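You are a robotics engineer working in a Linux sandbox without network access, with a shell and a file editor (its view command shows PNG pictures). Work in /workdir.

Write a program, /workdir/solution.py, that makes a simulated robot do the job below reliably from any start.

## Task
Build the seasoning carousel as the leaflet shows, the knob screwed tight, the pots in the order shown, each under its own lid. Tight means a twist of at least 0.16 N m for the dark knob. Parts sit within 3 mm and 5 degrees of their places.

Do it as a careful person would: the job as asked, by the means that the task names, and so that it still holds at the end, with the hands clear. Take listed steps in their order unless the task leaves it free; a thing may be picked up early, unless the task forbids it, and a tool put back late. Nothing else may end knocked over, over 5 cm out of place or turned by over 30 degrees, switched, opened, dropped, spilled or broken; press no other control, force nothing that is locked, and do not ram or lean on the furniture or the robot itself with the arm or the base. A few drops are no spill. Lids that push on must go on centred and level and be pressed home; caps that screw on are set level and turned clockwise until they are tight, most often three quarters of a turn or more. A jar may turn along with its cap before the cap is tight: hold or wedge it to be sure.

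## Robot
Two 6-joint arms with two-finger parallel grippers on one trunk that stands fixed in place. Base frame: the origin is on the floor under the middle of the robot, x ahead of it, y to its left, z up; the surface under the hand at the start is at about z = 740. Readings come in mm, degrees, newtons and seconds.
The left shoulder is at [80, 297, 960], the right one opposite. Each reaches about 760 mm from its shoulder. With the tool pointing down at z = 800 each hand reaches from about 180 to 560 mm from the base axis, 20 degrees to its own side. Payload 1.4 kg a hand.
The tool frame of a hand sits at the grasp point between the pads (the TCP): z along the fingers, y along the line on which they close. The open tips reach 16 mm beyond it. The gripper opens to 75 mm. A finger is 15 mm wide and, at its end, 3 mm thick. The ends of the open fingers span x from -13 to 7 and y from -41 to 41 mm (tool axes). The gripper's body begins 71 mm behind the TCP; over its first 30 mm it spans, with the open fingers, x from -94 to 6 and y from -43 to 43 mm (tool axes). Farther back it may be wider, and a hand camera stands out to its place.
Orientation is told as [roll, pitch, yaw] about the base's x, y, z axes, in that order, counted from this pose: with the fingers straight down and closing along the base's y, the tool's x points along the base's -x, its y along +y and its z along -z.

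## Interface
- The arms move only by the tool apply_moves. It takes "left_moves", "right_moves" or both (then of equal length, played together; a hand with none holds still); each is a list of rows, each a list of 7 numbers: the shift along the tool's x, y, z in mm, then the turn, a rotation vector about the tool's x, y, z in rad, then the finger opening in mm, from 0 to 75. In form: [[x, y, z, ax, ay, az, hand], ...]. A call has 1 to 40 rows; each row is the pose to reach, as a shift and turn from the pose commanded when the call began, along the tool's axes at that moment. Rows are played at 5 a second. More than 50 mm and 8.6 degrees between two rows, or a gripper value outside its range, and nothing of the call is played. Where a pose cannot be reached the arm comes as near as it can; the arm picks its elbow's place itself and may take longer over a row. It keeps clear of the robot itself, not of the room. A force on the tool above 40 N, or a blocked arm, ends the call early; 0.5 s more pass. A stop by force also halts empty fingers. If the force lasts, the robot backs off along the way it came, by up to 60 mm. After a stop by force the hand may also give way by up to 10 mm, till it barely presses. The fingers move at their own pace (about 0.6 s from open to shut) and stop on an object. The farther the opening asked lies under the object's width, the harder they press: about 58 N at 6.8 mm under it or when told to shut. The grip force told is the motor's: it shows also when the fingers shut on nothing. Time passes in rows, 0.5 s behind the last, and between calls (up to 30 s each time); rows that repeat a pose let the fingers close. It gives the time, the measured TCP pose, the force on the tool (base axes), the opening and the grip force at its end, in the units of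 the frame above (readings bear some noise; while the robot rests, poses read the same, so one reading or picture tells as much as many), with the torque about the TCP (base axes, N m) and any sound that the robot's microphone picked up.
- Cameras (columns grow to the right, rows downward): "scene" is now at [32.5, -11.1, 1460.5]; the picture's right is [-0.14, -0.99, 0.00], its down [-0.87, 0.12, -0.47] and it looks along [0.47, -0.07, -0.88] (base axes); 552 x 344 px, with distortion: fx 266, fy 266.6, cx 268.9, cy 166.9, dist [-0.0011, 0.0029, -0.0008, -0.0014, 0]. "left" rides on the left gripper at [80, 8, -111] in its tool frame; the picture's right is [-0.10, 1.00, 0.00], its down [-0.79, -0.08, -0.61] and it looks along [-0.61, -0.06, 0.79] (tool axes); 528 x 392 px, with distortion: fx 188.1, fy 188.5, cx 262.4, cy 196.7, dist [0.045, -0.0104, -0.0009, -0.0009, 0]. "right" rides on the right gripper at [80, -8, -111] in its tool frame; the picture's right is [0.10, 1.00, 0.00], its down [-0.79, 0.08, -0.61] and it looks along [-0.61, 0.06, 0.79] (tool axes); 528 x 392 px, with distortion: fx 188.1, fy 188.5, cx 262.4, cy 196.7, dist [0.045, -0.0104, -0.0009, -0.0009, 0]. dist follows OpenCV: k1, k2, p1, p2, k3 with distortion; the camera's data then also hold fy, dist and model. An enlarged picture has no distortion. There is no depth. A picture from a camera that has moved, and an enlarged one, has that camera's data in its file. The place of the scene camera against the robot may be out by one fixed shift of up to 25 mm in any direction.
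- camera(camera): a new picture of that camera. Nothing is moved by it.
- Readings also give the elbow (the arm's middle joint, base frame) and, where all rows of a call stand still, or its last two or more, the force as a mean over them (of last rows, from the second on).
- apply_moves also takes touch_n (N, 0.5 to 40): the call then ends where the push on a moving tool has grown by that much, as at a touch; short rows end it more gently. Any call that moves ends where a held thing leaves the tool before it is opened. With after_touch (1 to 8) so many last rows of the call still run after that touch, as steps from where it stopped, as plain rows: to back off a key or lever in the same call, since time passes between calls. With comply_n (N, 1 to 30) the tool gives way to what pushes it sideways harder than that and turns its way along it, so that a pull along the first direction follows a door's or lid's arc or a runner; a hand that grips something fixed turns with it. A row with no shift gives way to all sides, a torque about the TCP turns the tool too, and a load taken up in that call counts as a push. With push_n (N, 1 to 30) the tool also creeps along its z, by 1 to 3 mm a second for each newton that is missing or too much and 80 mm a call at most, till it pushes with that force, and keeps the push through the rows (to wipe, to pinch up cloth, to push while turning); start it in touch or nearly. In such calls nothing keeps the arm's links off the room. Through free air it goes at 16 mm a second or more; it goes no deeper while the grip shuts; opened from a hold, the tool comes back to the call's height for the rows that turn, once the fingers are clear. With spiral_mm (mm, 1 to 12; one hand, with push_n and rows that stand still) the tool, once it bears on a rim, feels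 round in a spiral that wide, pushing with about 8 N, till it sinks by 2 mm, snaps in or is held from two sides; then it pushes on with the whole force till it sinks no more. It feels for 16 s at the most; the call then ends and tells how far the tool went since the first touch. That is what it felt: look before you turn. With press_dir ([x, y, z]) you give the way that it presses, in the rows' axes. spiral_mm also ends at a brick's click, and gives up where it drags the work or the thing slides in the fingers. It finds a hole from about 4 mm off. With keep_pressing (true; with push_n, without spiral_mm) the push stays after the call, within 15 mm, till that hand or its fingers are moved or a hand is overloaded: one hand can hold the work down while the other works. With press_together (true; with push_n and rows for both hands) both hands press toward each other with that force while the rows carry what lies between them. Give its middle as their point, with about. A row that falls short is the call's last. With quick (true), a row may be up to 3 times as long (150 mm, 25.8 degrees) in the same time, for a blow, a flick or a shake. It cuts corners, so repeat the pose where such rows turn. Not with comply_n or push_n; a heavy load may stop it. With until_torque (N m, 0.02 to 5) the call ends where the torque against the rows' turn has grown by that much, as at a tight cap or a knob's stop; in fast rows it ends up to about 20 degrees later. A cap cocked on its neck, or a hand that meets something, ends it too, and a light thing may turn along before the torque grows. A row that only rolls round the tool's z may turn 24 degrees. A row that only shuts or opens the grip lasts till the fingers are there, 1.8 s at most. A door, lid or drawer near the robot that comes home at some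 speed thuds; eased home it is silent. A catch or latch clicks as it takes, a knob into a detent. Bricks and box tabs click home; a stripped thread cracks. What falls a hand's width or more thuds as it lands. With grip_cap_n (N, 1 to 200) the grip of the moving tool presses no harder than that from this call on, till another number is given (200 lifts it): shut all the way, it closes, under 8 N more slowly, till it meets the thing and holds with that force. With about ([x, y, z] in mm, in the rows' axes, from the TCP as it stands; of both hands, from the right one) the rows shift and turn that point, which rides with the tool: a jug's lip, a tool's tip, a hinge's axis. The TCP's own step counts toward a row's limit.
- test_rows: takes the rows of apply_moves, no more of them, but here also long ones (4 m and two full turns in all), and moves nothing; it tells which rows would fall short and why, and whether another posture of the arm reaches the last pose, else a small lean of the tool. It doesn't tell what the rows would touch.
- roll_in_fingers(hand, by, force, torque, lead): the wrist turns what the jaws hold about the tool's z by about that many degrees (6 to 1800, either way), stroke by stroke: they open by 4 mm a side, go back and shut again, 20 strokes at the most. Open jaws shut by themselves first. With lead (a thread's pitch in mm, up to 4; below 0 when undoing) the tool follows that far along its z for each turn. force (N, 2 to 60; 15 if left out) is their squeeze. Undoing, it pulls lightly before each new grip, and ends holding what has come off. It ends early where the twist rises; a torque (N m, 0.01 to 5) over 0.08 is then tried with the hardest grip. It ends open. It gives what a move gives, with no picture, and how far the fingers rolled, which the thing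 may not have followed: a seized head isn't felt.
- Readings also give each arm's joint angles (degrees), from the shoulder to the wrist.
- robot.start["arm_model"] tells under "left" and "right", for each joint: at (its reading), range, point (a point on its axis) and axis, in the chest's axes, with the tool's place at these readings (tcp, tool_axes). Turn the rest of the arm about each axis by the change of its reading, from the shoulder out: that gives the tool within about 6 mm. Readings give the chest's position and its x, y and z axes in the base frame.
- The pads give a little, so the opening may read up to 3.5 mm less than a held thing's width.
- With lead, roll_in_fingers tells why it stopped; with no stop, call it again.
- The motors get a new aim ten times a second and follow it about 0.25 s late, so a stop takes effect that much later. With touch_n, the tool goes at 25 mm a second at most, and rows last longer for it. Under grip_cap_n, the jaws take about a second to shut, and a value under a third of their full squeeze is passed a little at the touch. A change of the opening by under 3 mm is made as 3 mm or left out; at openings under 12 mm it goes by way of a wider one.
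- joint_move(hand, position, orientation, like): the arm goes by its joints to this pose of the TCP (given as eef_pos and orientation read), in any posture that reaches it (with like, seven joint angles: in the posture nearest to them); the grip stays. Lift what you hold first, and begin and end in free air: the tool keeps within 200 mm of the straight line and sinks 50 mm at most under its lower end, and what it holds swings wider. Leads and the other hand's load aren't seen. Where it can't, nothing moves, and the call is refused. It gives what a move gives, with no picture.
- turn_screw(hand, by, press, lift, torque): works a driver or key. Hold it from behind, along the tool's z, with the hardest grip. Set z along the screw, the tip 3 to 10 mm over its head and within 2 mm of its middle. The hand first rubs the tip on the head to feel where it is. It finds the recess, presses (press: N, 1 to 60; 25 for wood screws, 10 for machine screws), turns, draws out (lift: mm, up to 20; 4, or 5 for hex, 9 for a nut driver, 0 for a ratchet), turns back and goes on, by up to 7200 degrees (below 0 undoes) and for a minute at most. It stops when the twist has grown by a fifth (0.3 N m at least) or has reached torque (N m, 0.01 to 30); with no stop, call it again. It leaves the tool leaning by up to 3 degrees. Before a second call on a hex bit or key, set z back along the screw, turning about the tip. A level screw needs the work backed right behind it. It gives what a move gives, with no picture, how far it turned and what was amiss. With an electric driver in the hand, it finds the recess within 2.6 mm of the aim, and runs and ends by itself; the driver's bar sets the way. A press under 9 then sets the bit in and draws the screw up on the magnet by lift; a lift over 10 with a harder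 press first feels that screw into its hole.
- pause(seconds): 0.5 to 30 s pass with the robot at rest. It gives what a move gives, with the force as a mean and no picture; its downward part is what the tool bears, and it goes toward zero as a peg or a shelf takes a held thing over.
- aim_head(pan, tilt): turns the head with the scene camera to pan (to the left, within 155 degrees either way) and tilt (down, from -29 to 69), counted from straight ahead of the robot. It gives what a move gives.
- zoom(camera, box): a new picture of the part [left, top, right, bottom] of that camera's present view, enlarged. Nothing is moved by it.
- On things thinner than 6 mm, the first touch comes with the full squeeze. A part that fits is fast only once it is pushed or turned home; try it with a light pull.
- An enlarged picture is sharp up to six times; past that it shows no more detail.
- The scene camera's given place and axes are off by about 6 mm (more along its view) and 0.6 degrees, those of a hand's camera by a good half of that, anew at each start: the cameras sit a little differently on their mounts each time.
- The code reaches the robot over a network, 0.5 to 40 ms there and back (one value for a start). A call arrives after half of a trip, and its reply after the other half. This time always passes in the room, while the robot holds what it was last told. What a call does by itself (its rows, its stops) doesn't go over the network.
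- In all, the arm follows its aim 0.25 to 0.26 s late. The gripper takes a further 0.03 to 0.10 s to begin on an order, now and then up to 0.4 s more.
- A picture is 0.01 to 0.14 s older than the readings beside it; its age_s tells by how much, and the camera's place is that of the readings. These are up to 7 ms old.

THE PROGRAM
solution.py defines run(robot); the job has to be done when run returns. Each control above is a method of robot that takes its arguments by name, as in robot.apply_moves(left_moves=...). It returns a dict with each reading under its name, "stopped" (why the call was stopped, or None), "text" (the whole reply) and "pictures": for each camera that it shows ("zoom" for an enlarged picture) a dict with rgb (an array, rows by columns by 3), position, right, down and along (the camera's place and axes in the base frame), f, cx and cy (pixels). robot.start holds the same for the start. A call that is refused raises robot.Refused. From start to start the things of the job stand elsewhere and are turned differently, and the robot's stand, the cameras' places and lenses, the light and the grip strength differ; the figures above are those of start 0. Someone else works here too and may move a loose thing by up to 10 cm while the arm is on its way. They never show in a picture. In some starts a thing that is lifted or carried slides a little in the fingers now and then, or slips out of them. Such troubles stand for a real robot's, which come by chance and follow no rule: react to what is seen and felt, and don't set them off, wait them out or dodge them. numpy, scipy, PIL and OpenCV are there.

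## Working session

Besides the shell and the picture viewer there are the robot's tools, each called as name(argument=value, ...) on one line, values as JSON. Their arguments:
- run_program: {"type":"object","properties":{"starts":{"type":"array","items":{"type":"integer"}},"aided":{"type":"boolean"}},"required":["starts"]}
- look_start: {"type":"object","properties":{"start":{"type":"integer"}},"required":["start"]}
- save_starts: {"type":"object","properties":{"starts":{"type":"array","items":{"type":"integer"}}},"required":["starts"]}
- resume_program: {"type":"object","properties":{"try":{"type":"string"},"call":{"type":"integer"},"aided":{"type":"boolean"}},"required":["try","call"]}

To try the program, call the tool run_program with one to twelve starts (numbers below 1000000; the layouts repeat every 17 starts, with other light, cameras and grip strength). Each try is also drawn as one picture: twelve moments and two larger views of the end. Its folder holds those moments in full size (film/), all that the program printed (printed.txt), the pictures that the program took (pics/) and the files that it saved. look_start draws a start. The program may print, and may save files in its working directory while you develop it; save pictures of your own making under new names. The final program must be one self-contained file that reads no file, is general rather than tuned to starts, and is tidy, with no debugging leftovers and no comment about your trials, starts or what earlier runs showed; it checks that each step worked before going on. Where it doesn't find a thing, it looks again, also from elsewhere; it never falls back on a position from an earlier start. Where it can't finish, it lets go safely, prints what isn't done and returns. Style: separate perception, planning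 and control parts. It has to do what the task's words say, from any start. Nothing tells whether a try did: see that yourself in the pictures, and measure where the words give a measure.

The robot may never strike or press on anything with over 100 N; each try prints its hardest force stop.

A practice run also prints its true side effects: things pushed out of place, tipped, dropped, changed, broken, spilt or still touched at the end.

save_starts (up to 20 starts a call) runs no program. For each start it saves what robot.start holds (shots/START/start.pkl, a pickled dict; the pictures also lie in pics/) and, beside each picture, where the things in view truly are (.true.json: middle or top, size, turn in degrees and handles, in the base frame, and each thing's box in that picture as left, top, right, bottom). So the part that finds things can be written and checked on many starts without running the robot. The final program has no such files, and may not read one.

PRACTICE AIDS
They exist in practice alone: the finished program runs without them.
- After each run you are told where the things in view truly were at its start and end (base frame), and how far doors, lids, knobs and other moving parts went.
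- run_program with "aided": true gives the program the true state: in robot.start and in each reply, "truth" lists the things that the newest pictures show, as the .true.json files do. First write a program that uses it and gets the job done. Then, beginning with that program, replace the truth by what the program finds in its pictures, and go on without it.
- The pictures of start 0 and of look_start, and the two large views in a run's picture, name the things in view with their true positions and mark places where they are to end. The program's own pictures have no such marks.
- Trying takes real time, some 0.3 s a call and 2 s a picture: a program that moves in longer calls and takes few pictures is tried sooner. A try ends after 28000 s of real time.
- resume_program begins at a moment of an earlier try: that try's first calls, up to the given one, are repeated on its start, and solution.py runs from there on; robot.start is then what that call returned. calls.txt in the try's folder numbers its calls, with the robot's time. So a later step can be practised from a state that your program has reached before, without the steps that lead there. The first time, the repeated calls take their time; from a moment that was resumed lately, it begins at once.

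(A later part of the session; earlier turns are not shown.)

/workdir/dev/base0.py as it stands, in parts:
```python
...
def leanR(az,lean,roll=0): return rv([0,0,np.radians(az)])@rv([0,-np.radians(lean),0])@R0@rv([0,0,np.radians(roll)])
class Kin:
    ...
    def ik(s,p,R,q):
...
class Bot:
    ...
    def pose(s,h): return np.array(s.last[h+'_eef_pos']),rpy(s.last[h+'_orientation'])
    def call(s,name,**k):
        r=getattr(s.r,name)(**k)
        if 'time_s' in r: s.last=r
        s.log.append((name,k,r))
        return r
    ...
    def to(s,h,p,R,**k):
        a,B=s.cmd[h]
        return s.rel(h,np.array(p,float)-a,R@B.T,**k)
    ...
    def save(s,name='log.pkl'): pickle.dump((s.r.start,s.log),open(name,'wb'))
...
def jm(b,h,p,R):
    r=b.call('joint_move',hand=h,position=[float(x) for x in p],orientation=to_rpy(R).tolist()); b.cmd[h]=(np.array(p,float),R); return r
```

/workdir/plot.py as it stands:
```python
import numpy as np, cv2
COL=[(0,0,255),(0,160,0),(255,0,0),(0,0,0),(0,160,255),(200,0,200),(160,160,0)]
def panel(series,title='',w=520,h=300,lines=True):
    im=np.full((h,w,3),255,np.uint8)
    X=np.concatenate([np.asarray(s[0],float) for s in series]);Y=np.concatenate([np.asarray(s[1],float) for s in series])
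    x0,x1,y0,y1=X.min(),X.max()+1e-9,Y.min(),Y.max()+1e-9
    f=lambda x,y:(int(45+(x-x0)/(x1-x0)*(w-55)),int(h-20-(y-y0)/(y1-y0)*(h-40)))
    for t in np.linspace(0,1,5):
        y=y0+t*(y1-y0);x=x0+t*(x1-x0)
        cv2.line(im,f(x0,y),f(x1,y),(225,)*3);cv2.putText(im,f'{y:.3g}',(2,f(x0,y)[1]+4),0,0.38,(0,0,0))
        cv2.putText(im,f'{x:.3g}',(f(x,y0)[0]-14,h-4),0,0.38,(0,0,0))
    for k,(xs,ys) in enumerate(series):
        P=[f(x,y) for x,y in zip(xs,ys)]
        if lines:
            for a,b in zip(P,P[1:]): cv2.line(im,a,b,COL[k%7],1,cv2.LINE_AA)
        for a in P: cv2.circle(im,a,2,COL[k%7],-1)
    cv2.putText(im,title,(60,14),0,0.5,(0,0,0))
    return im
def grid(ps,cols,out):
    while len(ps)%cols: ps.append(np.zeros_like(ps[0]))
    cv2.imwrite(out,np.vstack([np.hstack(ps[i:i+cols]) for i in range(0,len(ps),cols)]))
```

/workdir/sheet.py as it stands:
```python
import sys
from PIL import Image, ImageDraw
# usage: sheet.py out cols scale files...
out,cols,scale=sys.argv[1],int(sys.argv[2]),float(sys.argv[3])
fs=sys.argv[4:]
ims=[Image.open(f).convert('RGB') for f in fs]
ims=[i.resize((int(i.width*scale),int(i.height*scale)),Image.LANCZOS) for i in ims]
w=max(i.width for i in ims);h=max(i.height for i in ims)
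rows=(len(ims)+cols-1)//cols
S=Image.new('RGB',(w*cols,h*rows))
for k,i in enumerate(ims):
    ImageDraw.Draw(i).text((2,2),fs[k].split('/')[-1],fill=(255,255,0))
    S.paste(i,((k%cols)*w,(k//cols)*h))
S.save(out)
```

View /workdir/pics/a.png

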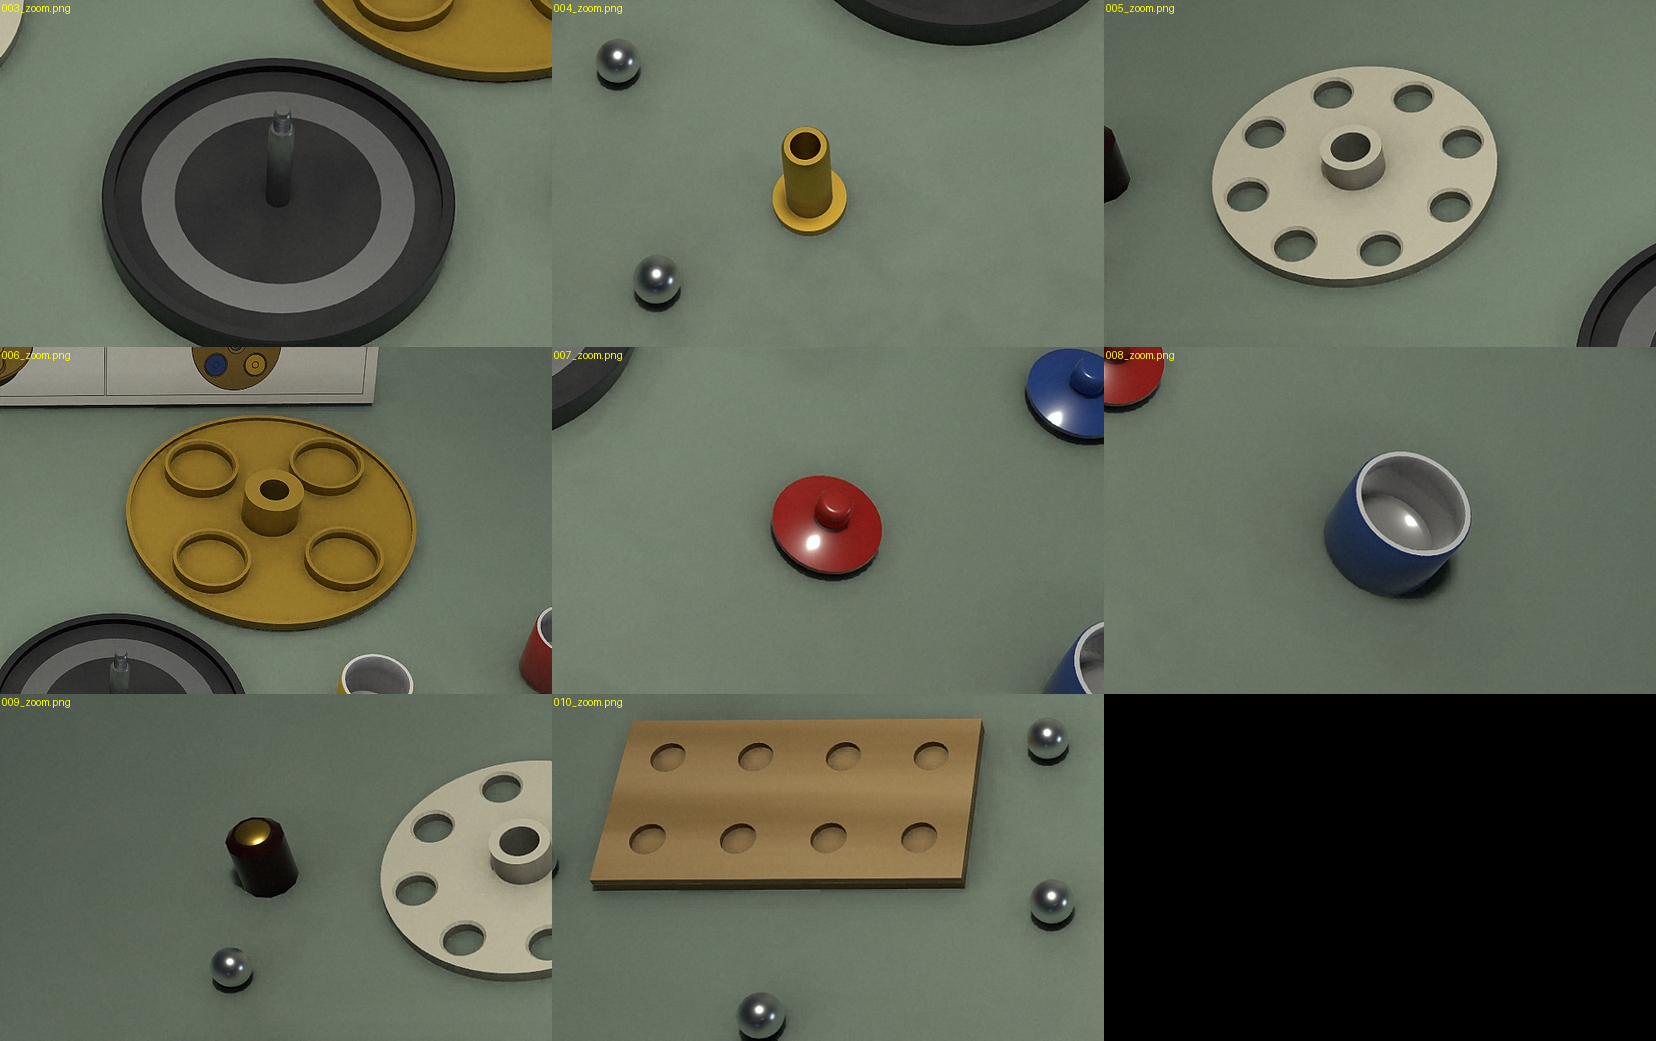

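View /workdir/pics/b.png

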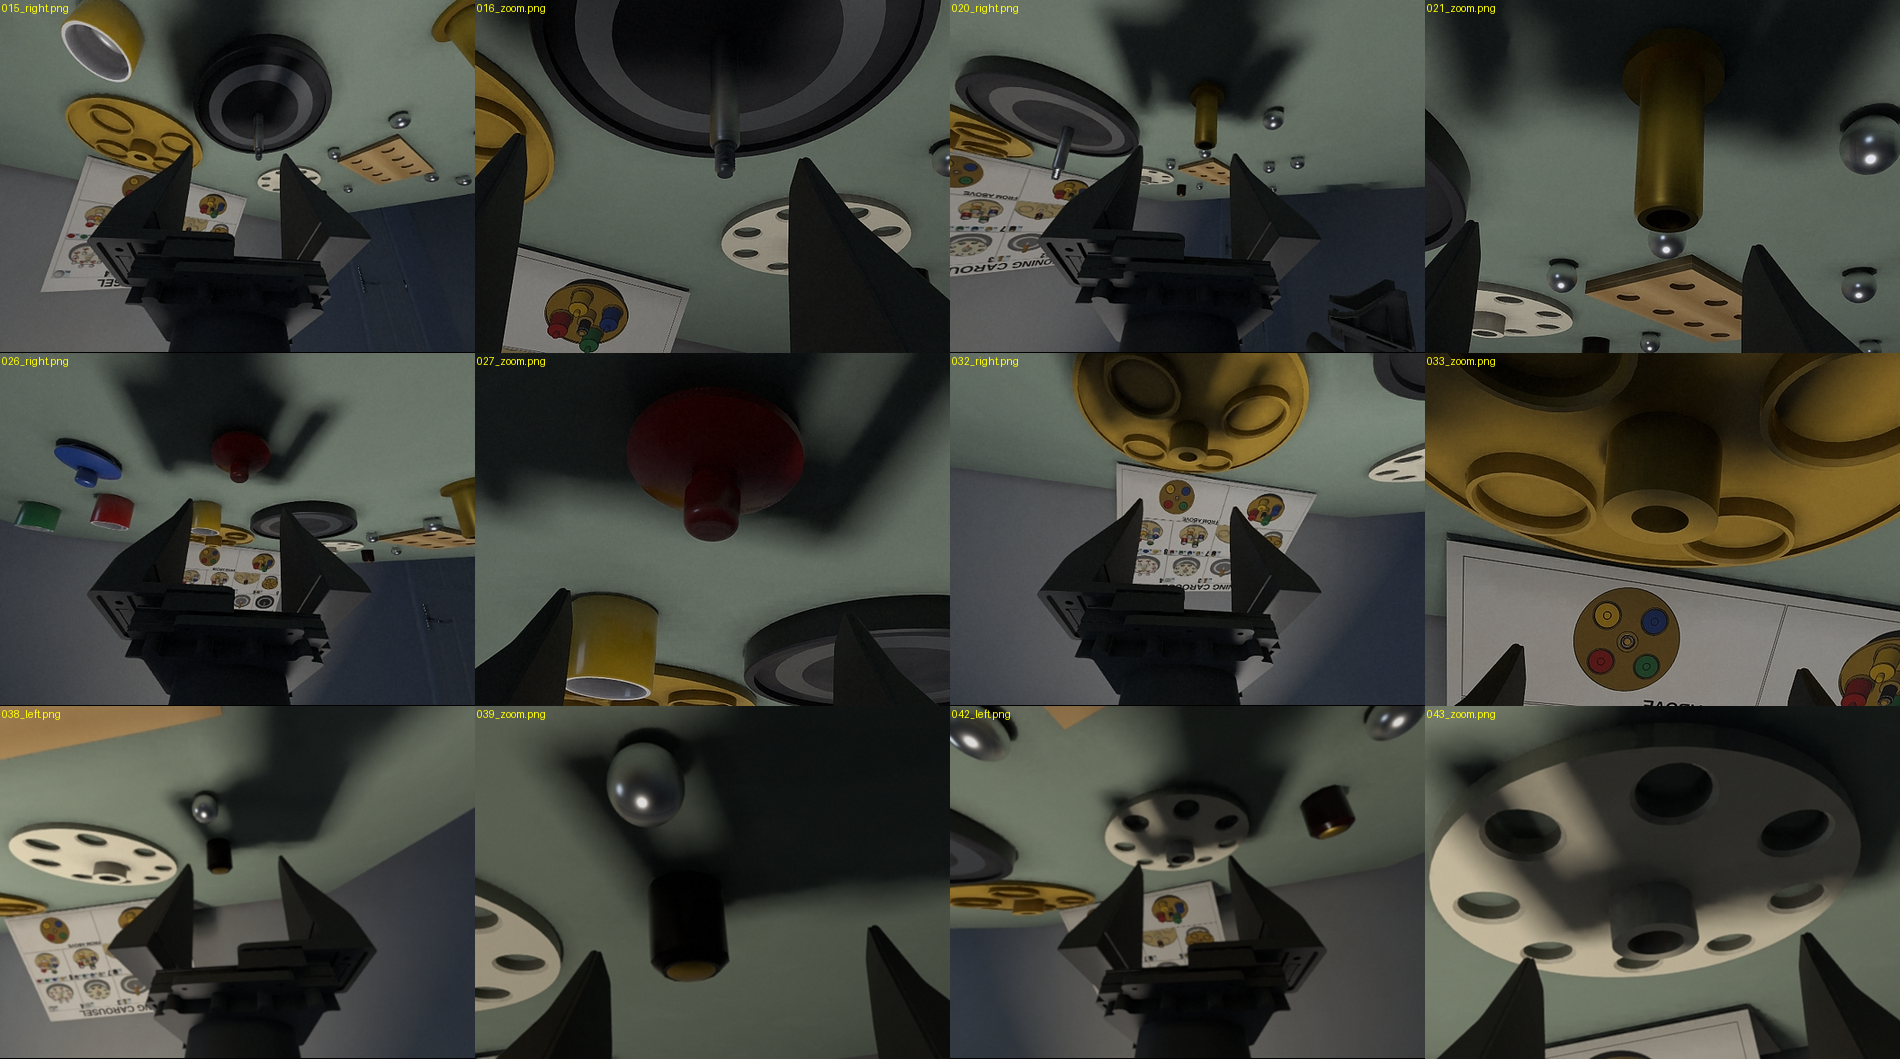

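```bash
cd /workdir; cat > dev/e4.py <<'EOF'
import time
def run(robot):
    t0=time.time()
    b=Bot(robot)
    b.call('aim_head',pan=-40,tilt=25)
    allt={}
    def note(r):
        for t in r['truth']: allt[(t['name'],tuple(t['centre']))]=t
    jm(b,'left',[420,400,1000],leanR(-40,60)); jm(b,'right',[420,-400,1000],leanR(-50,60))
    note(b.call('camera',camera='left'));note(b.call('camera',camera='right'))
    b.call('aim_head',pan=-60,tilt=60)
    note(b.call('camera',camera='scene'))
    b.call('aim_head',pan=60,tilt=60)
    note(b.call('camera',camera='scene'))
    b.call('aim_head',pan=140,tilt=0)
    note(b.call('camera',camera='scene'))
    for t in allt.values():
        if t['name'][:5] not in('steel','brass','ball ','gold ','red p','red l','green'): print(t)
    print(time.time()-t0)
    jm(b,'left',[266,452,955],leanR(0,0));jm(b,'right',[266,-452,955],leanR(0,0))
    rng=np.random.default_rng(1)
    for h,sg in (('right',-1),('left',1)):
        K=Kin(robot.start['arm_model'][h],np.array([0,0,960.]))
        n=0
        while n<14:
            p=np.array([rng.uniform(280,620),sg*rng.uniform(-60,330),rng.uniform(860,930)])
            az=np.degrees(np.arctan2(p[1]-300*sg,p[0]-60))
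            R=leanR(az+rng.uniform(-15,15),rng.uniform(0,35),rng.uniform(-30,30))
            q,e=K.ik(p,R,K.at)
            if e>0.1 or q[2]<0.5: continue
            n+=1
            b.to(h,p,R,hold=2)
            b.call('camera',camera=h)
        b.to(h,[266,sg*452,955],leanR(0,0))
    b.call('aim_head',pan=0,tilt=55)
    b.call('camera',camera='scene')
    print(time.time()-t0,t0)
    b.save()
EOF
cat dev/base0.py dev/e4.py > solution.py
```

```text
(no output)
```

run_program(starts=[2,19], aided=true)

```text
start 2: the program ran to its end; ended at 84 s after 73 calls; force stops 0; side effects: none; picture: runs/008_start2/film.png
truly, at the start (base frame, mm): brass bush middle [392.0, 20.0, 766.0], turned 109.0 degrees; ball cage middle [687.0, 155.0, 752.0], turned 18.0 degrees; steel ball middle [352.0, 83.0, 750.0], turned -128.0 degrees; steel ball middle [358.0, 231.0, 750.0], turned -20.0 degrees; steel ball middle [457.0, 107.0, 750.0], turned 94.0 degrees; steel ball middle [548.0, 117.0, 750.0], turned 70.0 degrees; steel ball middle [401.0, 229.0, 750.0], turned 18.0 degrees; steel ball middle [449.0, 415.0, 750.0], turned 44.0 degrees; steel ball middle [481.0, 348.0, 750.0], turned 88.0 degrees; steel ball middle [614.0, 295.0, 750.0], turned -29.0 degrees; gold platter middle [740.0, -167.0, 756.0], turned -89.0 degrees; red pot middle [600.0, -344.0, 761.0], turned -26.0 degrees; red lid middle [425.0, -205.0, 754.0], turned 74.0 degrees; green pot middle [698.0, -484.0, 761.0], turned 169.0 degrees; green lid middle [546.0, -542.0, 754.0], turned -152.0 degrees; blue pot middle [340.0, -307.0, 761.0], turned 3.0 degrees
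truly, at the end (base frame, mm): brass bush middle [392.0, 20.0, 766.0], turned 109.0 degrees; ball cage middle [687.0, 155.0, 752.0], turned 18.0 degrees; steel ball middle [352.0, 83.0, 750.0], turned -128.0 degrees; steel ball middle [358.0, 231.0, 750.0], turned -20.0 degrees; steel ball middle [457.0, 107.0, 750.0], turned 94.0 degrees; steel ball middle [548.0, 117.0, 750.0], turned 70.0 degrees; steel ball middle [401.0, 229.0, 750.0], turned 18.0 degrees; steel ball middle [449.0, 415.0, 750.0], turned 44.0 degrees; steel ball middle [481.0, 348.0, 750.0], turned 88.0 degrees; steel ball middle [614.0, 295.0, 750.0], turned -29.0 degrees; gold platter middle [740.0, -167.0, 756.0], turned -89.0 degrees; red pot middle [600.0, -344.0, 761.0], turned -26.0 degrees; red lid middle [425.0, -205.0, 754.0], turned 74.0 degrees; green pot middle [698.0, -484.0, 761.0], turned 169.0 degrees; green lid middle [546.0, -542.0, 754.0], turned -152.0 degrees; blue pot middle [340.0, -307.0, 761.0], turned 3.0 degrees
{'name': 'blue pot', 'centre': [340.0, -307.0, 761.0], 'size': [46.0, 46.0, 42.0], 'yaw': 3.0, 'tilt': 0, 'foot_top_z': [740.0, 782.0]}
{'name': 'blue lid', 'centre': [492.0, -333.0, 754.0], 'size': [48.0, 48.0, 28.0], 'yaw': -65.0, 'tilt': 0, 'foot_top_z': [740.0, 768.0]}
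{'name': 'yellow pot', 'centre': [560.0, -213.0, 761.0], 'size': [46.0, 46.0, 42.0], 'yaw': 163.0, 'tilt': 0, 'foot_top_z': [740.0, 782.0]}
{'name': 'yellow lid', 'centre': [447.0, -475.0, 754.0], 'size': [48.0, 48.0, 28.0], 'yaw': 36.0, 'tilt': 0, 'foot_top_z': [740.0, 768.0]}
{'name': 'dark knob', 'centre': [684.0, 291.0, 757.0], 'size': [30.0, 30.0, 34.0], 'yaw': -109.0, 'tilt': 0, 'foot_top_z': [740.0, 774.0]}
14.919564247131348
112.072101354599 1798100450.680045

start 19: the program ran to its end; ended at 85 s after 73 calls; force stops 0; side effects: none; picture: runs/008_start19/film.png
truly, at the start (base frame, mm): brass bush middle [392.0, 20.0, 766.0], turned 109.0 degrees; ball cage middle [687.0, 155.0, 752.0], turned 18.0 degrees; steel ball middle [352.0, 83.0, 750.0], turned -128.0 degrees; steel ball middle [358.0, 231.0, 750.0], turned -20.0 degrees; steel ball middle [457.0, 107.0, 750.0], turned 94.0 degrees; steel ball middle [548.0, 117.0, 750.0], turned 70.0 degrees; steel ball middle [401.0, 229.0, 750.0], turned 18.0 degrees; steel ball middle [449.0, 415.0, 750.0], turned 44.0 degrees; steel ball middle [481.0, 348.0, 750.0], turned 88.0 degrees; gold platter middle [740.0, -167.0, 756.0], turned -89.0 degrees; red pot middle [600.0, -344.0, 761.0], turned -26.0 degrees; red lid middle [425.0, -205.0, 754.0], turned 74.0 degrees; green pot middle [698.0, -484.0, 761.0], turned 169.0 degrees; green lid middle [546.0, -542.0, 754.0], turned -152.0 degrees; blue pot middle [340.0, -307.0, 761.0], turned 3.0 degrees; blue lid middle [492.0, -333.0, 754.0], turned -65.0 degrees
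truly, at the end (base frame, mm): brass bush middle [392.0, 20.0, 766.0], turned 109.0 degrees; ball cage middle [687.0, 155.0, 752.0], turned 18.0 degrees; steel ball middle [352.0, 83.0, 750.0], turned -128.0 degrees; steel ball middle [358.0, 231.0, 750.0], turned -20.0 degrees; steel ball middle [457.0, 107.0, 750.0], turned 94.0 degrees; steel ball middle [548.0, 117.0, 750.0], turned 70.0 degrees; steel ball middle [401.0, 229.0, 750.0], turned 18.0 degrees; steel ball middle [449.0, 415.0, 750.0], turned 44.0 degrees; steel ball middle [481.0, 348.0, 750.0], turned 88.0 degrees; steel ball middle [614.0, 295.0, 750.0], turned -29.0 degrees; gold platter middle [740.0, -167.0, 756.0], turned -89.0 degrees; red pot middle [600.0, -344.0, 761.0], turned -26.0 degrees; red lid middle [425.0, -205.0, 754.0], turned 74.0 degrees; green pot middle [698.0, -484.0, 761.0], turned 169.0 degrees; green lid middle [546.0, -542.0, 754.0], turned -152.0 degrees; blue pot middle [340.0, -307.0, 761.0], turned 3.0 degrees
{'name': 'blue pot', 'centre': [340.0, -307.0, 761.0], 'size': [46.0, 46.0, 42.0], 'yaw': 3.0, 'tilt': 0, 'foot_top_z': [740.0, 782.0]}
{'name': 'blue lid', 'centre': [492.0, -333.0, 754.0], 'size': [48.0, 48.0, 28.0], 'yaw': -65.0, 'tilt': 0, 'foot_top_z': [740.0, 768.0]}
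{'name': 'yellow pot', 'centre': [560.0, -213.0, 761.0], 'size': [46.0, 46.0, 42.0], 'yaw': 163.0, 'tilt': 0, 'foot_top_z': [740.0, 782.0]}
{'name': 'yellow lid', 'centre': [447.0, -475.0, 754.0], 'size': [48.0, 48.0, 28.0], 'yaw': 36.0, 'tilt': 0, 'foot_top_z': [740.0, 768.0]}
{'name': 'dark knob', 'centre': [684.0, 291.0, 757.0], 'size': [30.0, 30.0, 34.0], 'yaw': -109.0, 'tilt': 0, 'foot_top_z': [740.0, 774.0]}
15.052187442779541
115.3032295703888 1798100453.140341
```

```bash
cd /workdir
ls runs/008_start2/pics | head -20; python3 -c "
import pickle
st,log=pickle.load(open('runs/008_start2/log.pkl','rb'))
for n,k,r in log[14:16]:
    print(n,r.get('truth')[:2],list(r['pictures']))
"
```

```text
000_left.json
000_left.png
000_right.json
000_right.png
000_scene.json
000_scene.png
004_left.json
004_left.png
005_right.json
005_right.png
008_scene.json
008_scene.png
010_scene.json
010_scene.png
012_scene.json
012_scene.png
016_right.json
016_right.png
019_right.json
019_right.png
camera [{'name': 'brass bush', 'centre': [392.0, 20.0, 766.0], 'size': [32.0, 32.0, 53.0], 'yaw': 109.0, 'tilt': 0, 'foot_top_z': [740.0, 793.0]}, {'name': 'ball cage', 'centre': [687.0, 155.0, 752.0], 'size': [149.0, 149.0, 23.0], 'yaw': 18.0, 'tilt': 0, 'foot_top_z': [740.0, 763.0]}] ['right']
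apply_moves [{'name': 'brass bush', 'centre': [392.0, 20.0, 766.0], 'size': [32.0, 32.0, 53.0], 'yaw': 109.0, 'tilt': 0, 'foot_top_z': [740.0, 793.0]}, {'name': 'ball cage', 'centre': [687.0, 155.0, 752.0], 'size': [149.0, 149.0, 23.0], 'yaw': 18.0, 'tilt': 0, 'foot_top_z': [740.0, 763.0]}] []
```

```bash
mkdir -p /workdir/src; cd /workdir; cat > dev/vis0.py <<'EOF'
import numpy as np, cv2, pickle, json
from scipy.spatial.transform import Rotation as Rot
np.set_printoptions(precision=2,suppress=True,linewidth=200)
def rv(v): return cv2.Rodrigues(np.asarray(v,float))[0]
def lg(R): return Rot.from_matrix(R).as_rotvec()
def T(p=(0,0,0),R=np.eye(3)):
    M=np.eye(4);M[:3,:3]=R;M[:3,3]=p;return M
def inv(M): return T(-M[:3,:3].T@M[:3,3],M[:3,:3].T)
def ap(M,P): return P@M[:3,:3].T+M[:3,3]
class View:
    def __init__(s,c):
        s.rgb=c['rgb'];s.img=c['rgb'].astype(np.float32)
        s.pose=T(c['position'],rv(lg(np.c_[c['right'],c['down'],c['along']])))
        s.f=c['f'];s.fy=c.get('fy',c['f']);s.cx=c['cx'];s.cy=c['cy'];s.dist=c.get('dist')
        s.h,s.w=s.rgb.shape[:2]
    def px(s,P):
        z=np.maximum(P[:,2],1);x=P[:,0]/z;y=P[:,1]/z
        if s.dist is not None:
            k1,k2,p1,p2,_=s.dist;r=np.minimum(x*x+y*y,4);g=1+k1*r+k2*r*r
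            x,y=x*g+2*p1*x*y+p2*(r+2*x*x),y*g+p1*(r+2*y*y)+2*p2*x*y
        return np.c_[s.cx+s.f*x,s.cy+s.fy*y]
class Shape:
    def __init__(s,tubes=(),circles=(),walls=(),ball=0):
        s.tubes=np.array(tubes,float).reshape(-1,6);s.circles=circles;s.walls=walls;s.ball=ball
    def hides(s,P,eye,eps=0.4):
        hid=np.zeros(len(P),bool);D=eye-P
        dz=np.where(abs(D[:,2])<1e-6,1e-6,D[:,2])
        for x,y,ri,ro,z0,z1 in s.tubes:
            a=(z0+eps-P[:,2])/dz;b=(z1-eps-P[:,2])/dz
            t0=np.clip(np.minimum(a,b),0,1);t1=np.clip(np.maximum(a,b),0,1)
            o=P[:,:2]-(x,y);d=D[:,:2]
            tm=np.clip(-(o*d).sum(1)/((d*d).sum(1)+1e-9),t0,t1)
            rad=lambda t:np.linalg.norm(o+d*t[:,None],axis=1)
            hid|=(t1>t0)&(rad(tm)<ro-eps)&(np.maximum(rad(t0),rad(t1))>ri+eps*(ri>0))
        return hid
    def contour(s,eye,step,n_fixed=None):
        P=[];D=[];I=[]
        if s.ball:
            c=np.array([0,0,s.ball]);v=eye-c;d=np.linalg.norm(v);v/=d
            a=np.cross(v,[0.3,1,0.1]);a/=np.linalg.norm(a);b=np.cross(v,a)
            t=np.linspace(0,2*np.pi,n_fixed or int(np.clip(6.3*s.ball/step,12,90)),endpoint=False)[:,None]
            P.append(c+v*s.ball**2/d+s.ball*np.sqrt(1-(s.ball/d)**2)*(a*np.cos(t)+b*np.sin(t)));D.append(b*np.cos(t)-a*np.sin(t));I.append(0*t[:,0])
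        for k,(x,y,r,z) in enumerate(s.circles):
            t=np.linspace(0,2*np.pi,n_fixed or int(np.clip(6.3*r/step,8,120)),endpoint=False)
            P.append(np.c_[x+r*np.cos(t),y+r*np.sin(t),z+0*t]);D.append(np.c_[-np.sin(t),np.cos(t),0*t]);I.append(0*t+k)
        for k,(x,y,r,z0,z1) in enumerate(s.walls):
            d=np.hypot(eye[0]-x,eye[1]-y)
            if d<=r*1.05: continue
            z=np.linspace(z0,z1,(n_fixed//4 if n_fixed else int(np.clip((z1-z0)/step,2,30)))+2)[1:-1]
            for sg in(-1,1):
                t=np.arctan2(eye[1]-y,eye[0]-x)+sg*np.arccos(r/d)
                P.append(np.c_[x+r*np.cos(t)+0*z,y+r*np.sin(t)+0*z,z]);D.append(np.tile([0,0,sg],(len(z),1)));I.append(0*z+100+k)
        P=np.vstack(P);D=np.vstack(D);I=np.concatenate(I)
        return P,D,I,~s.hides(P,eye)
def profiles(v,u,n,L,half=2):
    t=np.c_[-n[:,1],n[:,0]];k=np.arange(-L-1,L+2)
    acc=0
    for j in range(-half,half+1):
        q=(u+t*j)[:,None,:]+n[:,None,:]*k[None,:,None]
        acc=acc+cv2.remap(v.img,q[...,0].astype(np.float32),q[...,1].astype(np.float32),cv2.INTER_LINEAR,borderMode=cv2.BORDER_REPLICATE)
    return acc/(2*half+1)
def match(v,u,n,L):
    pr=profiles(v,u,n,L+1)
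    g=np.linalg.norm(pr[:,2:]-pr[:,:-2],axis=2)
    gs=g/(pr[:,1:-1].mean(2)+15)
    k=np.arange(-L,L+1)
    pk=(g[:,1:-1]>=g[:,:-2])&(g[:,1:-1]>g[:,2:])
    sc=np.minimum(gs[:,1:-1],0.5)*pk*np.exp(-0.5*(k/(0.7*L))**2)
    b=sc.argmax(1);i=np.arange(len(u))
    a,m,c=g[i,b],g[i,b+1],g[i,b+2]
    off=k[b]+np.clip(0.5*(a-c)/(a-2*m+c-1e-6),-.5,.5)
    return off,np.where(pk[i,b],gs[i,b+1],0)
def draw(v,items,scale=2,gamma=0.6):
    im=cv2.resize((255*(v.rgb/255.)**gamma).astype(np.uint8)[...,::-1],None,fx=scale,fy=scale,interpolation=cv2.INTER_CUBIC)
    for sh,M in items:
        eye=inv(M)[:3,3];P,D,I,ok=sh.contour(eye,1.0)
        for x,y in v.px(ap(M,P[ok])):
            if abs(x)<5000 and abs(y)<5000: cv2.circle(im,(int(((x+.5)*scale-.5)*16),int(((y+.5)*scale-.5)*16)),12,(255,0,255),-1,cv2.LINE_AA,4)
    return im
def circ(*rz): return [(0,0,r,z) for r,z in rz]
def tub(*a): return [(0,0,*x) for x in a]
DIM=dict(base_r=86,base_h=17,base_ri=80,base_f=8,race_i=51,race_o=67,sp_r=6,sp_h=62,th_r=4.5,th_h=75,
 fl_r=16,fl_h=2.5,bu_r=10,bu_h=53,bu_c=1.5,bu_ci=1.0,bu_i=6.5,
 ca_r=74.5,ca_t=6,ca_hr=16,ca_h=23,ca_i=10.7,ho_R=58,ho_r=11.5,
 pl_r=105,pl_ri=102,pl_e=10,pl_t=6,pl_hr=21,pl_h=32,pl_i=10.7,po_R=66,po_i=24.5,po_o=27,po_h=12,
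 pot_r=23,pot_i=20,pot_h=42,lid_r=24,lid_z0=5,lid_z1=8,lid_k=7,lid_kz=13,lid_h=28,kn_r=14.7,kn_h=34,kn_c=4,kn_t=8)
def shapes(d):
    class o: pass
    o.__dict__; d=type('D',(),d)
    holes=[(d.ho_R*np.cos(a),d.ho_R*np.sin(a)) for a in np.arange(8)*np.pi/4]
    pock=[(d.po_R*np.cos(a),d.po_R*np.sin(a)) for a in np.arange(4)*np.pi/2+np.pi/4]
    return dict(
     base=Shape(tub((0,d.base_r,0,d.base_f),(d.base_ri,d.base_r,0,d.base_h),(0,d.sp_r,0,d.sp_h),(0,d.th_r,0,d.th_h)),circ((d.base_r,0),(d.base_r,d.base_h),(d.base_ri,d.base_h),(d.race_i,d.base_f),(d.race_o,d.base_f),(d.th_r,d.th_h)),tub((d.base_r,0,d.base_h),(d.sp_r,d.base_f,d.sp_h),(d.th_r,d.sp_h,d.th_h))),
     bush=Shape(tub((0,d.fl_r,0,d.fl_h),(d.bu_i,d.bu_r,0,d.bu_h-d.bu_c)),circ((d.fl_r,0),(d.fl_r,d.fl_h),(d.bu_r,d.fl_h),(d.bu_r-d.bu_ci,d.bu_h),(d.bu_i,d.bu_h)),tub((d.bu_r,d.fl_h,d.bu_h-d.bu_c))),
     cage=Shape(tub((0,d.ca_r,0,d.ca_t),(d.ca_i,d.ca_hr,0,d.ca_h)),circ((d.ca_r,0),(d.ca_r,d.ca_t),(d.ca_hr,d.ca_h),(d.ca_i,d.ca_h),(d.ca_hr,d.ca_t))+[(x,y,d.ho_r,d.ca_t) for x,y in holes],tub((d.ca_hr,d.ca_t,d.ca_h))),
     platter=Shape(tub((0,d.pl_r,0,d.pl_t),(d.pl_ri,d.pl_r,0,d.pl_e),(d.pl_i,d.pl_hr,0,d.pl_h))+[(x,y,d.po_i,d.po_o,0,d.po_h) for x,y in pock],circ((d.pl_r,0),(d.pl_r,d.pl_e),(d.pl_ri,d.pl_e),(d.pl_hr,d.pl_h),(d.pl_i,d.pl_h),(d.pl_hr,d.pl_t))+[(x,y,r,z) for x,y in pock for r,z in((d.po_i,d.po_h),(d.po_o,d.po_h),(d.po_o,d.pl_t))],tub((d.pl_hr,d.pl_t,d.pl_h))),
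     pot=Shape(tub((d.pot_i,d.pot_r,0,d.pot_h),(0,d.pot_r,0,4)),circ((d.pot_r,0),(d.pot_r,d.pot_h),(d.pot_i,d.pot_h)),tub((d.pot_r,0,d.pot_h))),
     lid=Shape(tub((0,d.lid_r,d.lid_z0,d.lid_z1),(0,d.lid_k,0,d.lid_h-1)),circ((d.lid_r,d.lid_z0),(d.lid_r,d.lid_z1),(d.lid_k-1,d.lid_h)),tub((d.lid_k,d.lid_kz,d.lid_h-2))),
     knob=Shape(tub((0,d.kn_r,0,d.kn_h-d.kn_c)),circ((d.kn_r,0),(d.kn_r,d.kn_h-d.kn_c),(d.kn_t,d.kn_h)),tub((d.kn_r,0,d.kn_h-d.kn_c))),
     ball=Shape(ball=10))
def coarse(v,sh,M,rad):
    """best image shift of contour"""
    eye=inv(M)[:3,3];step=5*np.linalg.norm(eye)/v.f
    P,D,I,ok=sh.contour(eye,step);P,D=P[ok],D[ok]
    u=v.px(ap(M,P));t=v.px(ap(M,P+D*.1))-u;t/=np.linalg.norm(t,axis=1)[:,None]+1e-9
    g=np.log(cv2.GaussianBlur(v.img,(0,0),1.3)+12)
    gx=cv2.Sobel(g,-1,1,0)/8;gy=cv2.Sobel(g,-1,0,1)/8
    m=np.linalg.norm(np.dstack([gx,gy]),axis=2)
    pad=rad+2;S=np.zeros((2*rad+1,2*rad+1),np.float32)
    maps={}
    for (x,y),(a,b) in zip(np.round(u).astype(int),t):
        if not(0<=x<v.w and 0<=y<v.h): continue
        k=int(round(np.arctan2(b,a)/np.pi*12))%12
        if k not in maps:
            an=k*np.pi/12;e=np.linalg.norm(-np.sin(an)*gx+np.cos(an)*gy,axis=2);e=e*(e/(m+1e-6))**4
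            maps[k]=np.pad(cv2.GaussianBlur(e/(e+.05),(0,0),1.5),pad)
        S+=maps[k][y+2:y+2+2*rad+1,x+2:x+2+2*rad+1]
    j,i=np.unravel_index(S.argmax(),S.shape)
    return np.array([i-rad,j-rad]),S.max()/len(u)
def gn(model,x,sig,Ls=(10,6,4,3,2,2),verbose=True,nf=60):
    """model(x)->list of (view,shape,M cam<-obj)"""
    x=np.array(x,float);x0=x.copy()
    for L in Ls:
        obs=[]
        for v,sh,M in model(x):
            P,D,I,ok=sh.contour(inv(M)[:3,3],0,nf);C=ap(M,P);u=v.px(C);t=v.px(ap(M,P+D*.1))-u;t/=np.linalg.norm(t,axis=1)[:,None]+1e-9
            ok&=(u[:,0]>3)&(u[:,0]<v.w-4)&(u[:,1]>3)&(u[:,1]<v.h-4)&(C[:,2]>20)
            if hasattr(v,'mask'): ok[ok]&=~v.mask[u[ok,1].astype(int),u[ok,0].astype(int)]
            n=np.c_[t[:,1],-t[:,0]][ok]
            if ok.sum()==0: obs.append((ok,n,u[ok],np.zeros(0)));continue
            off,s=match(v,u[ok],n,L)
            obs.append((ok,n,u[ok]+n*off[:,None],np.clip((s-.05)/.15,0,1)))
        def res(x):
            out=[]
            for (v,sh,M),(ok,n,q,w) in zip(model(x),obs):
                P=sh.contour(inv(M)[:3,3],0,nf)[0]
                out.append(((v.px(ap(M,P[ok]))-q)*n).sum(1) if len(P)==len(ok) else np.zeros(ok.sum()))
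            return np.concatenate(out)
        w0=np.concatenate([o[3] for o in obs]);r=res(x)
        J=np.array([(res(x+np.eye(len(x))[i]*sig[i]*1e-3)-r)/1e-3 for i in range(len(x))]).T
        d=np.zeros(len(x))
        for it in range(5):
            e=r+J@d;w=w0/(1+(e/(0.25*L))**2)**2 if it else w0
            H=J.T@(J*w[:,None])+np.eye(len(x))
            d=-np.linalg.solve(H,J.T@(w*r)+(x-x0)/sig)
        x=x+d*sig
        if verbose: print(L,len(r),'inl',((abs(e)<1)&(w0>.3)).mean().round(2),'rms',np.sqrt((w*e*e).sum()/w.sum()).round(2))
    return x,np.sqrt(np.diag(np.linalg.inv(H)))*sig,((abs(e)<1)&(w0>.3)).mean()
def load(run):
    st,log=pickle.load(open(f'runs/{run}/log.pkl','rb'))
    out=[];last=st
    for n,k,r in log:
        if 'time_s' in r: last=r
        for c,p in r['pictures'].items():
            v=View(p);v.cam=k.get('camera',c);v.read=last;v.kind=c;out.append(v)
    return st,out
EOF
cat > dev/m1.py <<'EOF'
from vis0 import *
st,V=load('007_start2')
OB=[('bush',392,20,0),('cage',687,155,18),('platter',740,-167,-89),('base',563,-42,0),('knob',684,291,0)]+[('ball',x,y,0) for x,y in((352,83),(358,231),(457,107),(548,117),(401,229),(449,415),(481,348),(614,295))]+[('pot',x,y,0) for x,y in((600,-344),(698,-484),(340,-307),(560,-213))]+[('lid',x,y,0) for x,y in((425,-205),(546,-542),(492,-333),(447,-475))]
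S=shapes(DIM)
if __name__=='__main__':
  for v in V[1:9]:
    for n,x,y,a in OB:
        M=inv(v.pose)@T((x,y,740),rv([0,0,np.radians(a)]));u=v.px(M[None,:3,3])[0]
        if 30<u[0]<520 and 30<u[1]<320: print(n,x,y,coarse(v,S[n],M,60))
EOF
PYTHONPATH=dev python3 dev/m1.py
```

```text
Traceback (most recent call last):
  File "/workdir/dev/m1.py", line 1, in <module>
    from vis0 import *
  File "/workdir/dev/vis0.py", line 1, in <module>
    import numpy as np, cv2, pickle, json
ModuleNotFoundError: No module named 'cv2'
```

```bash
cd /workdir; echo $PYTHONPATH; python3 dev/m1.py
```

```text
base 563 -42 (array([1, 0]), np.float32(0.37785065))
bush 392 20 (array([-20,   1]), np.float32(0.72274077))
ball 352 83 (array([-26,   7]), np.float32(0.58755344))
ball 457 107 (array([-28,  -2]), np.float32(0.62021995))
cage 687 155 (array([-27, -11]), np.float32(0.48606765))
knob 684 291 (array([-34, -10]), np.float32(0.258137))
platter 740 -167 (array([ -5, -13]), np.float32(0.62704986))
lid 425 -205 (array([ 1, -3]), np.float32(0.62136424))
lid 492 -333 (array([  9, -11]), np.float32(0.47200772))
pot 340 -307 (array([15,  4]), np.float32(0.6509847))
knob 684 291 (array([-34, -11]), np.float32(0.7143152))
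ball 614 295 (array([-36,  -9]), np.float32(0.59225005))
ball 481 348 (array([37,  1]), np.float32(0.30572197))
```

```bash
cd /workdir; cat > dev/m2.py <<'EOF'
from m1 import *
VS=V[1:9]
def mk(use,keys,free):
    def model(x):
        d=dict(DIM);d.update(zip(keys,x[6+3*len(free):]));S=shapes(d);out=[]
        for v in VS:
            C=inv(v.pose@T(x[:3],rv(x[3:6])))
            for i,(n,a,b,yaw) in enumerate(OB):
                if n not in use: continue
                if i in free: k=6+3*free.index(i);a+=x[k];b+=x[k+1];yaw+=x[k+2]
                M=C@T((a,b,740),rv([0,0,np.radians(yaw)]))
                u=v.px((inv(v.pose)@[*OB[i][1:3],750,1])[None,:3])[0]
                if 30<u[0]<520 and 30<u[1]<320: out.append((v,S[n],M))
        return out
    return model
# coarse camera from shifts
from scipy.optimize import least_squares
pts=[]
for v in VS:
    for n,x,y,a in OB:
        M=inv(v.pose)@T((x,y,740),rv([0,0,np.radians(a)]));u=v.px(M[None,:3,3])[0]
        if 30<u[0]<520 and 30<u[1]<320 and n!='base':
            s,q=coarse(v,S[n],M,60)
            if q>.45: pts.append((v,np.array([x,y,750.]),v.px(ap(inv(v.pose),np.array([[x,y,750.]])))[0]+s))
f=lambda x:np.concatenate([v.px(ap(inv(v.pose@T(x[:3],rv(x[3:]))),P[None]))[0]-u for v,P,u in pts])
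x=least_squares(f,np.zeros(6),x_scale=[1,1,1,.001,.001,.001]).x;print(x[:3],np.degrees(x[3:]),f(x))
m=mk({'ball','pot','bush','cage','platter','lid','knob','base'},[],[3])
its=m(np.r_[x,0,0,0])
ims=[draw(v,[(s,M) for w,s,M in its if w is v],2)[:,:] for v in VS[:7]]
ims=[i[60:640,200:900] for i in ims]
cv2.imwrite('pics/a.png',np.vstack([np.hstack(ims[:3]),np.hstack([ims[3],ims[4],ims[6]])]))
np.save('dev/cam007.npy',x)
EOF
python3 dev/m2.py
```

```text
[10.21  8.42 31.98] [ 0.29 -0.13  0.32] [-0.03  0.93 -0.79 -0.73  1.1   0.11  0.82 -1.28 -0.03 -0.01 -0.08 -0.4   1.27  1.64 -0.86 -1.42 -0.44  0.34 -0.8   0.97]
```

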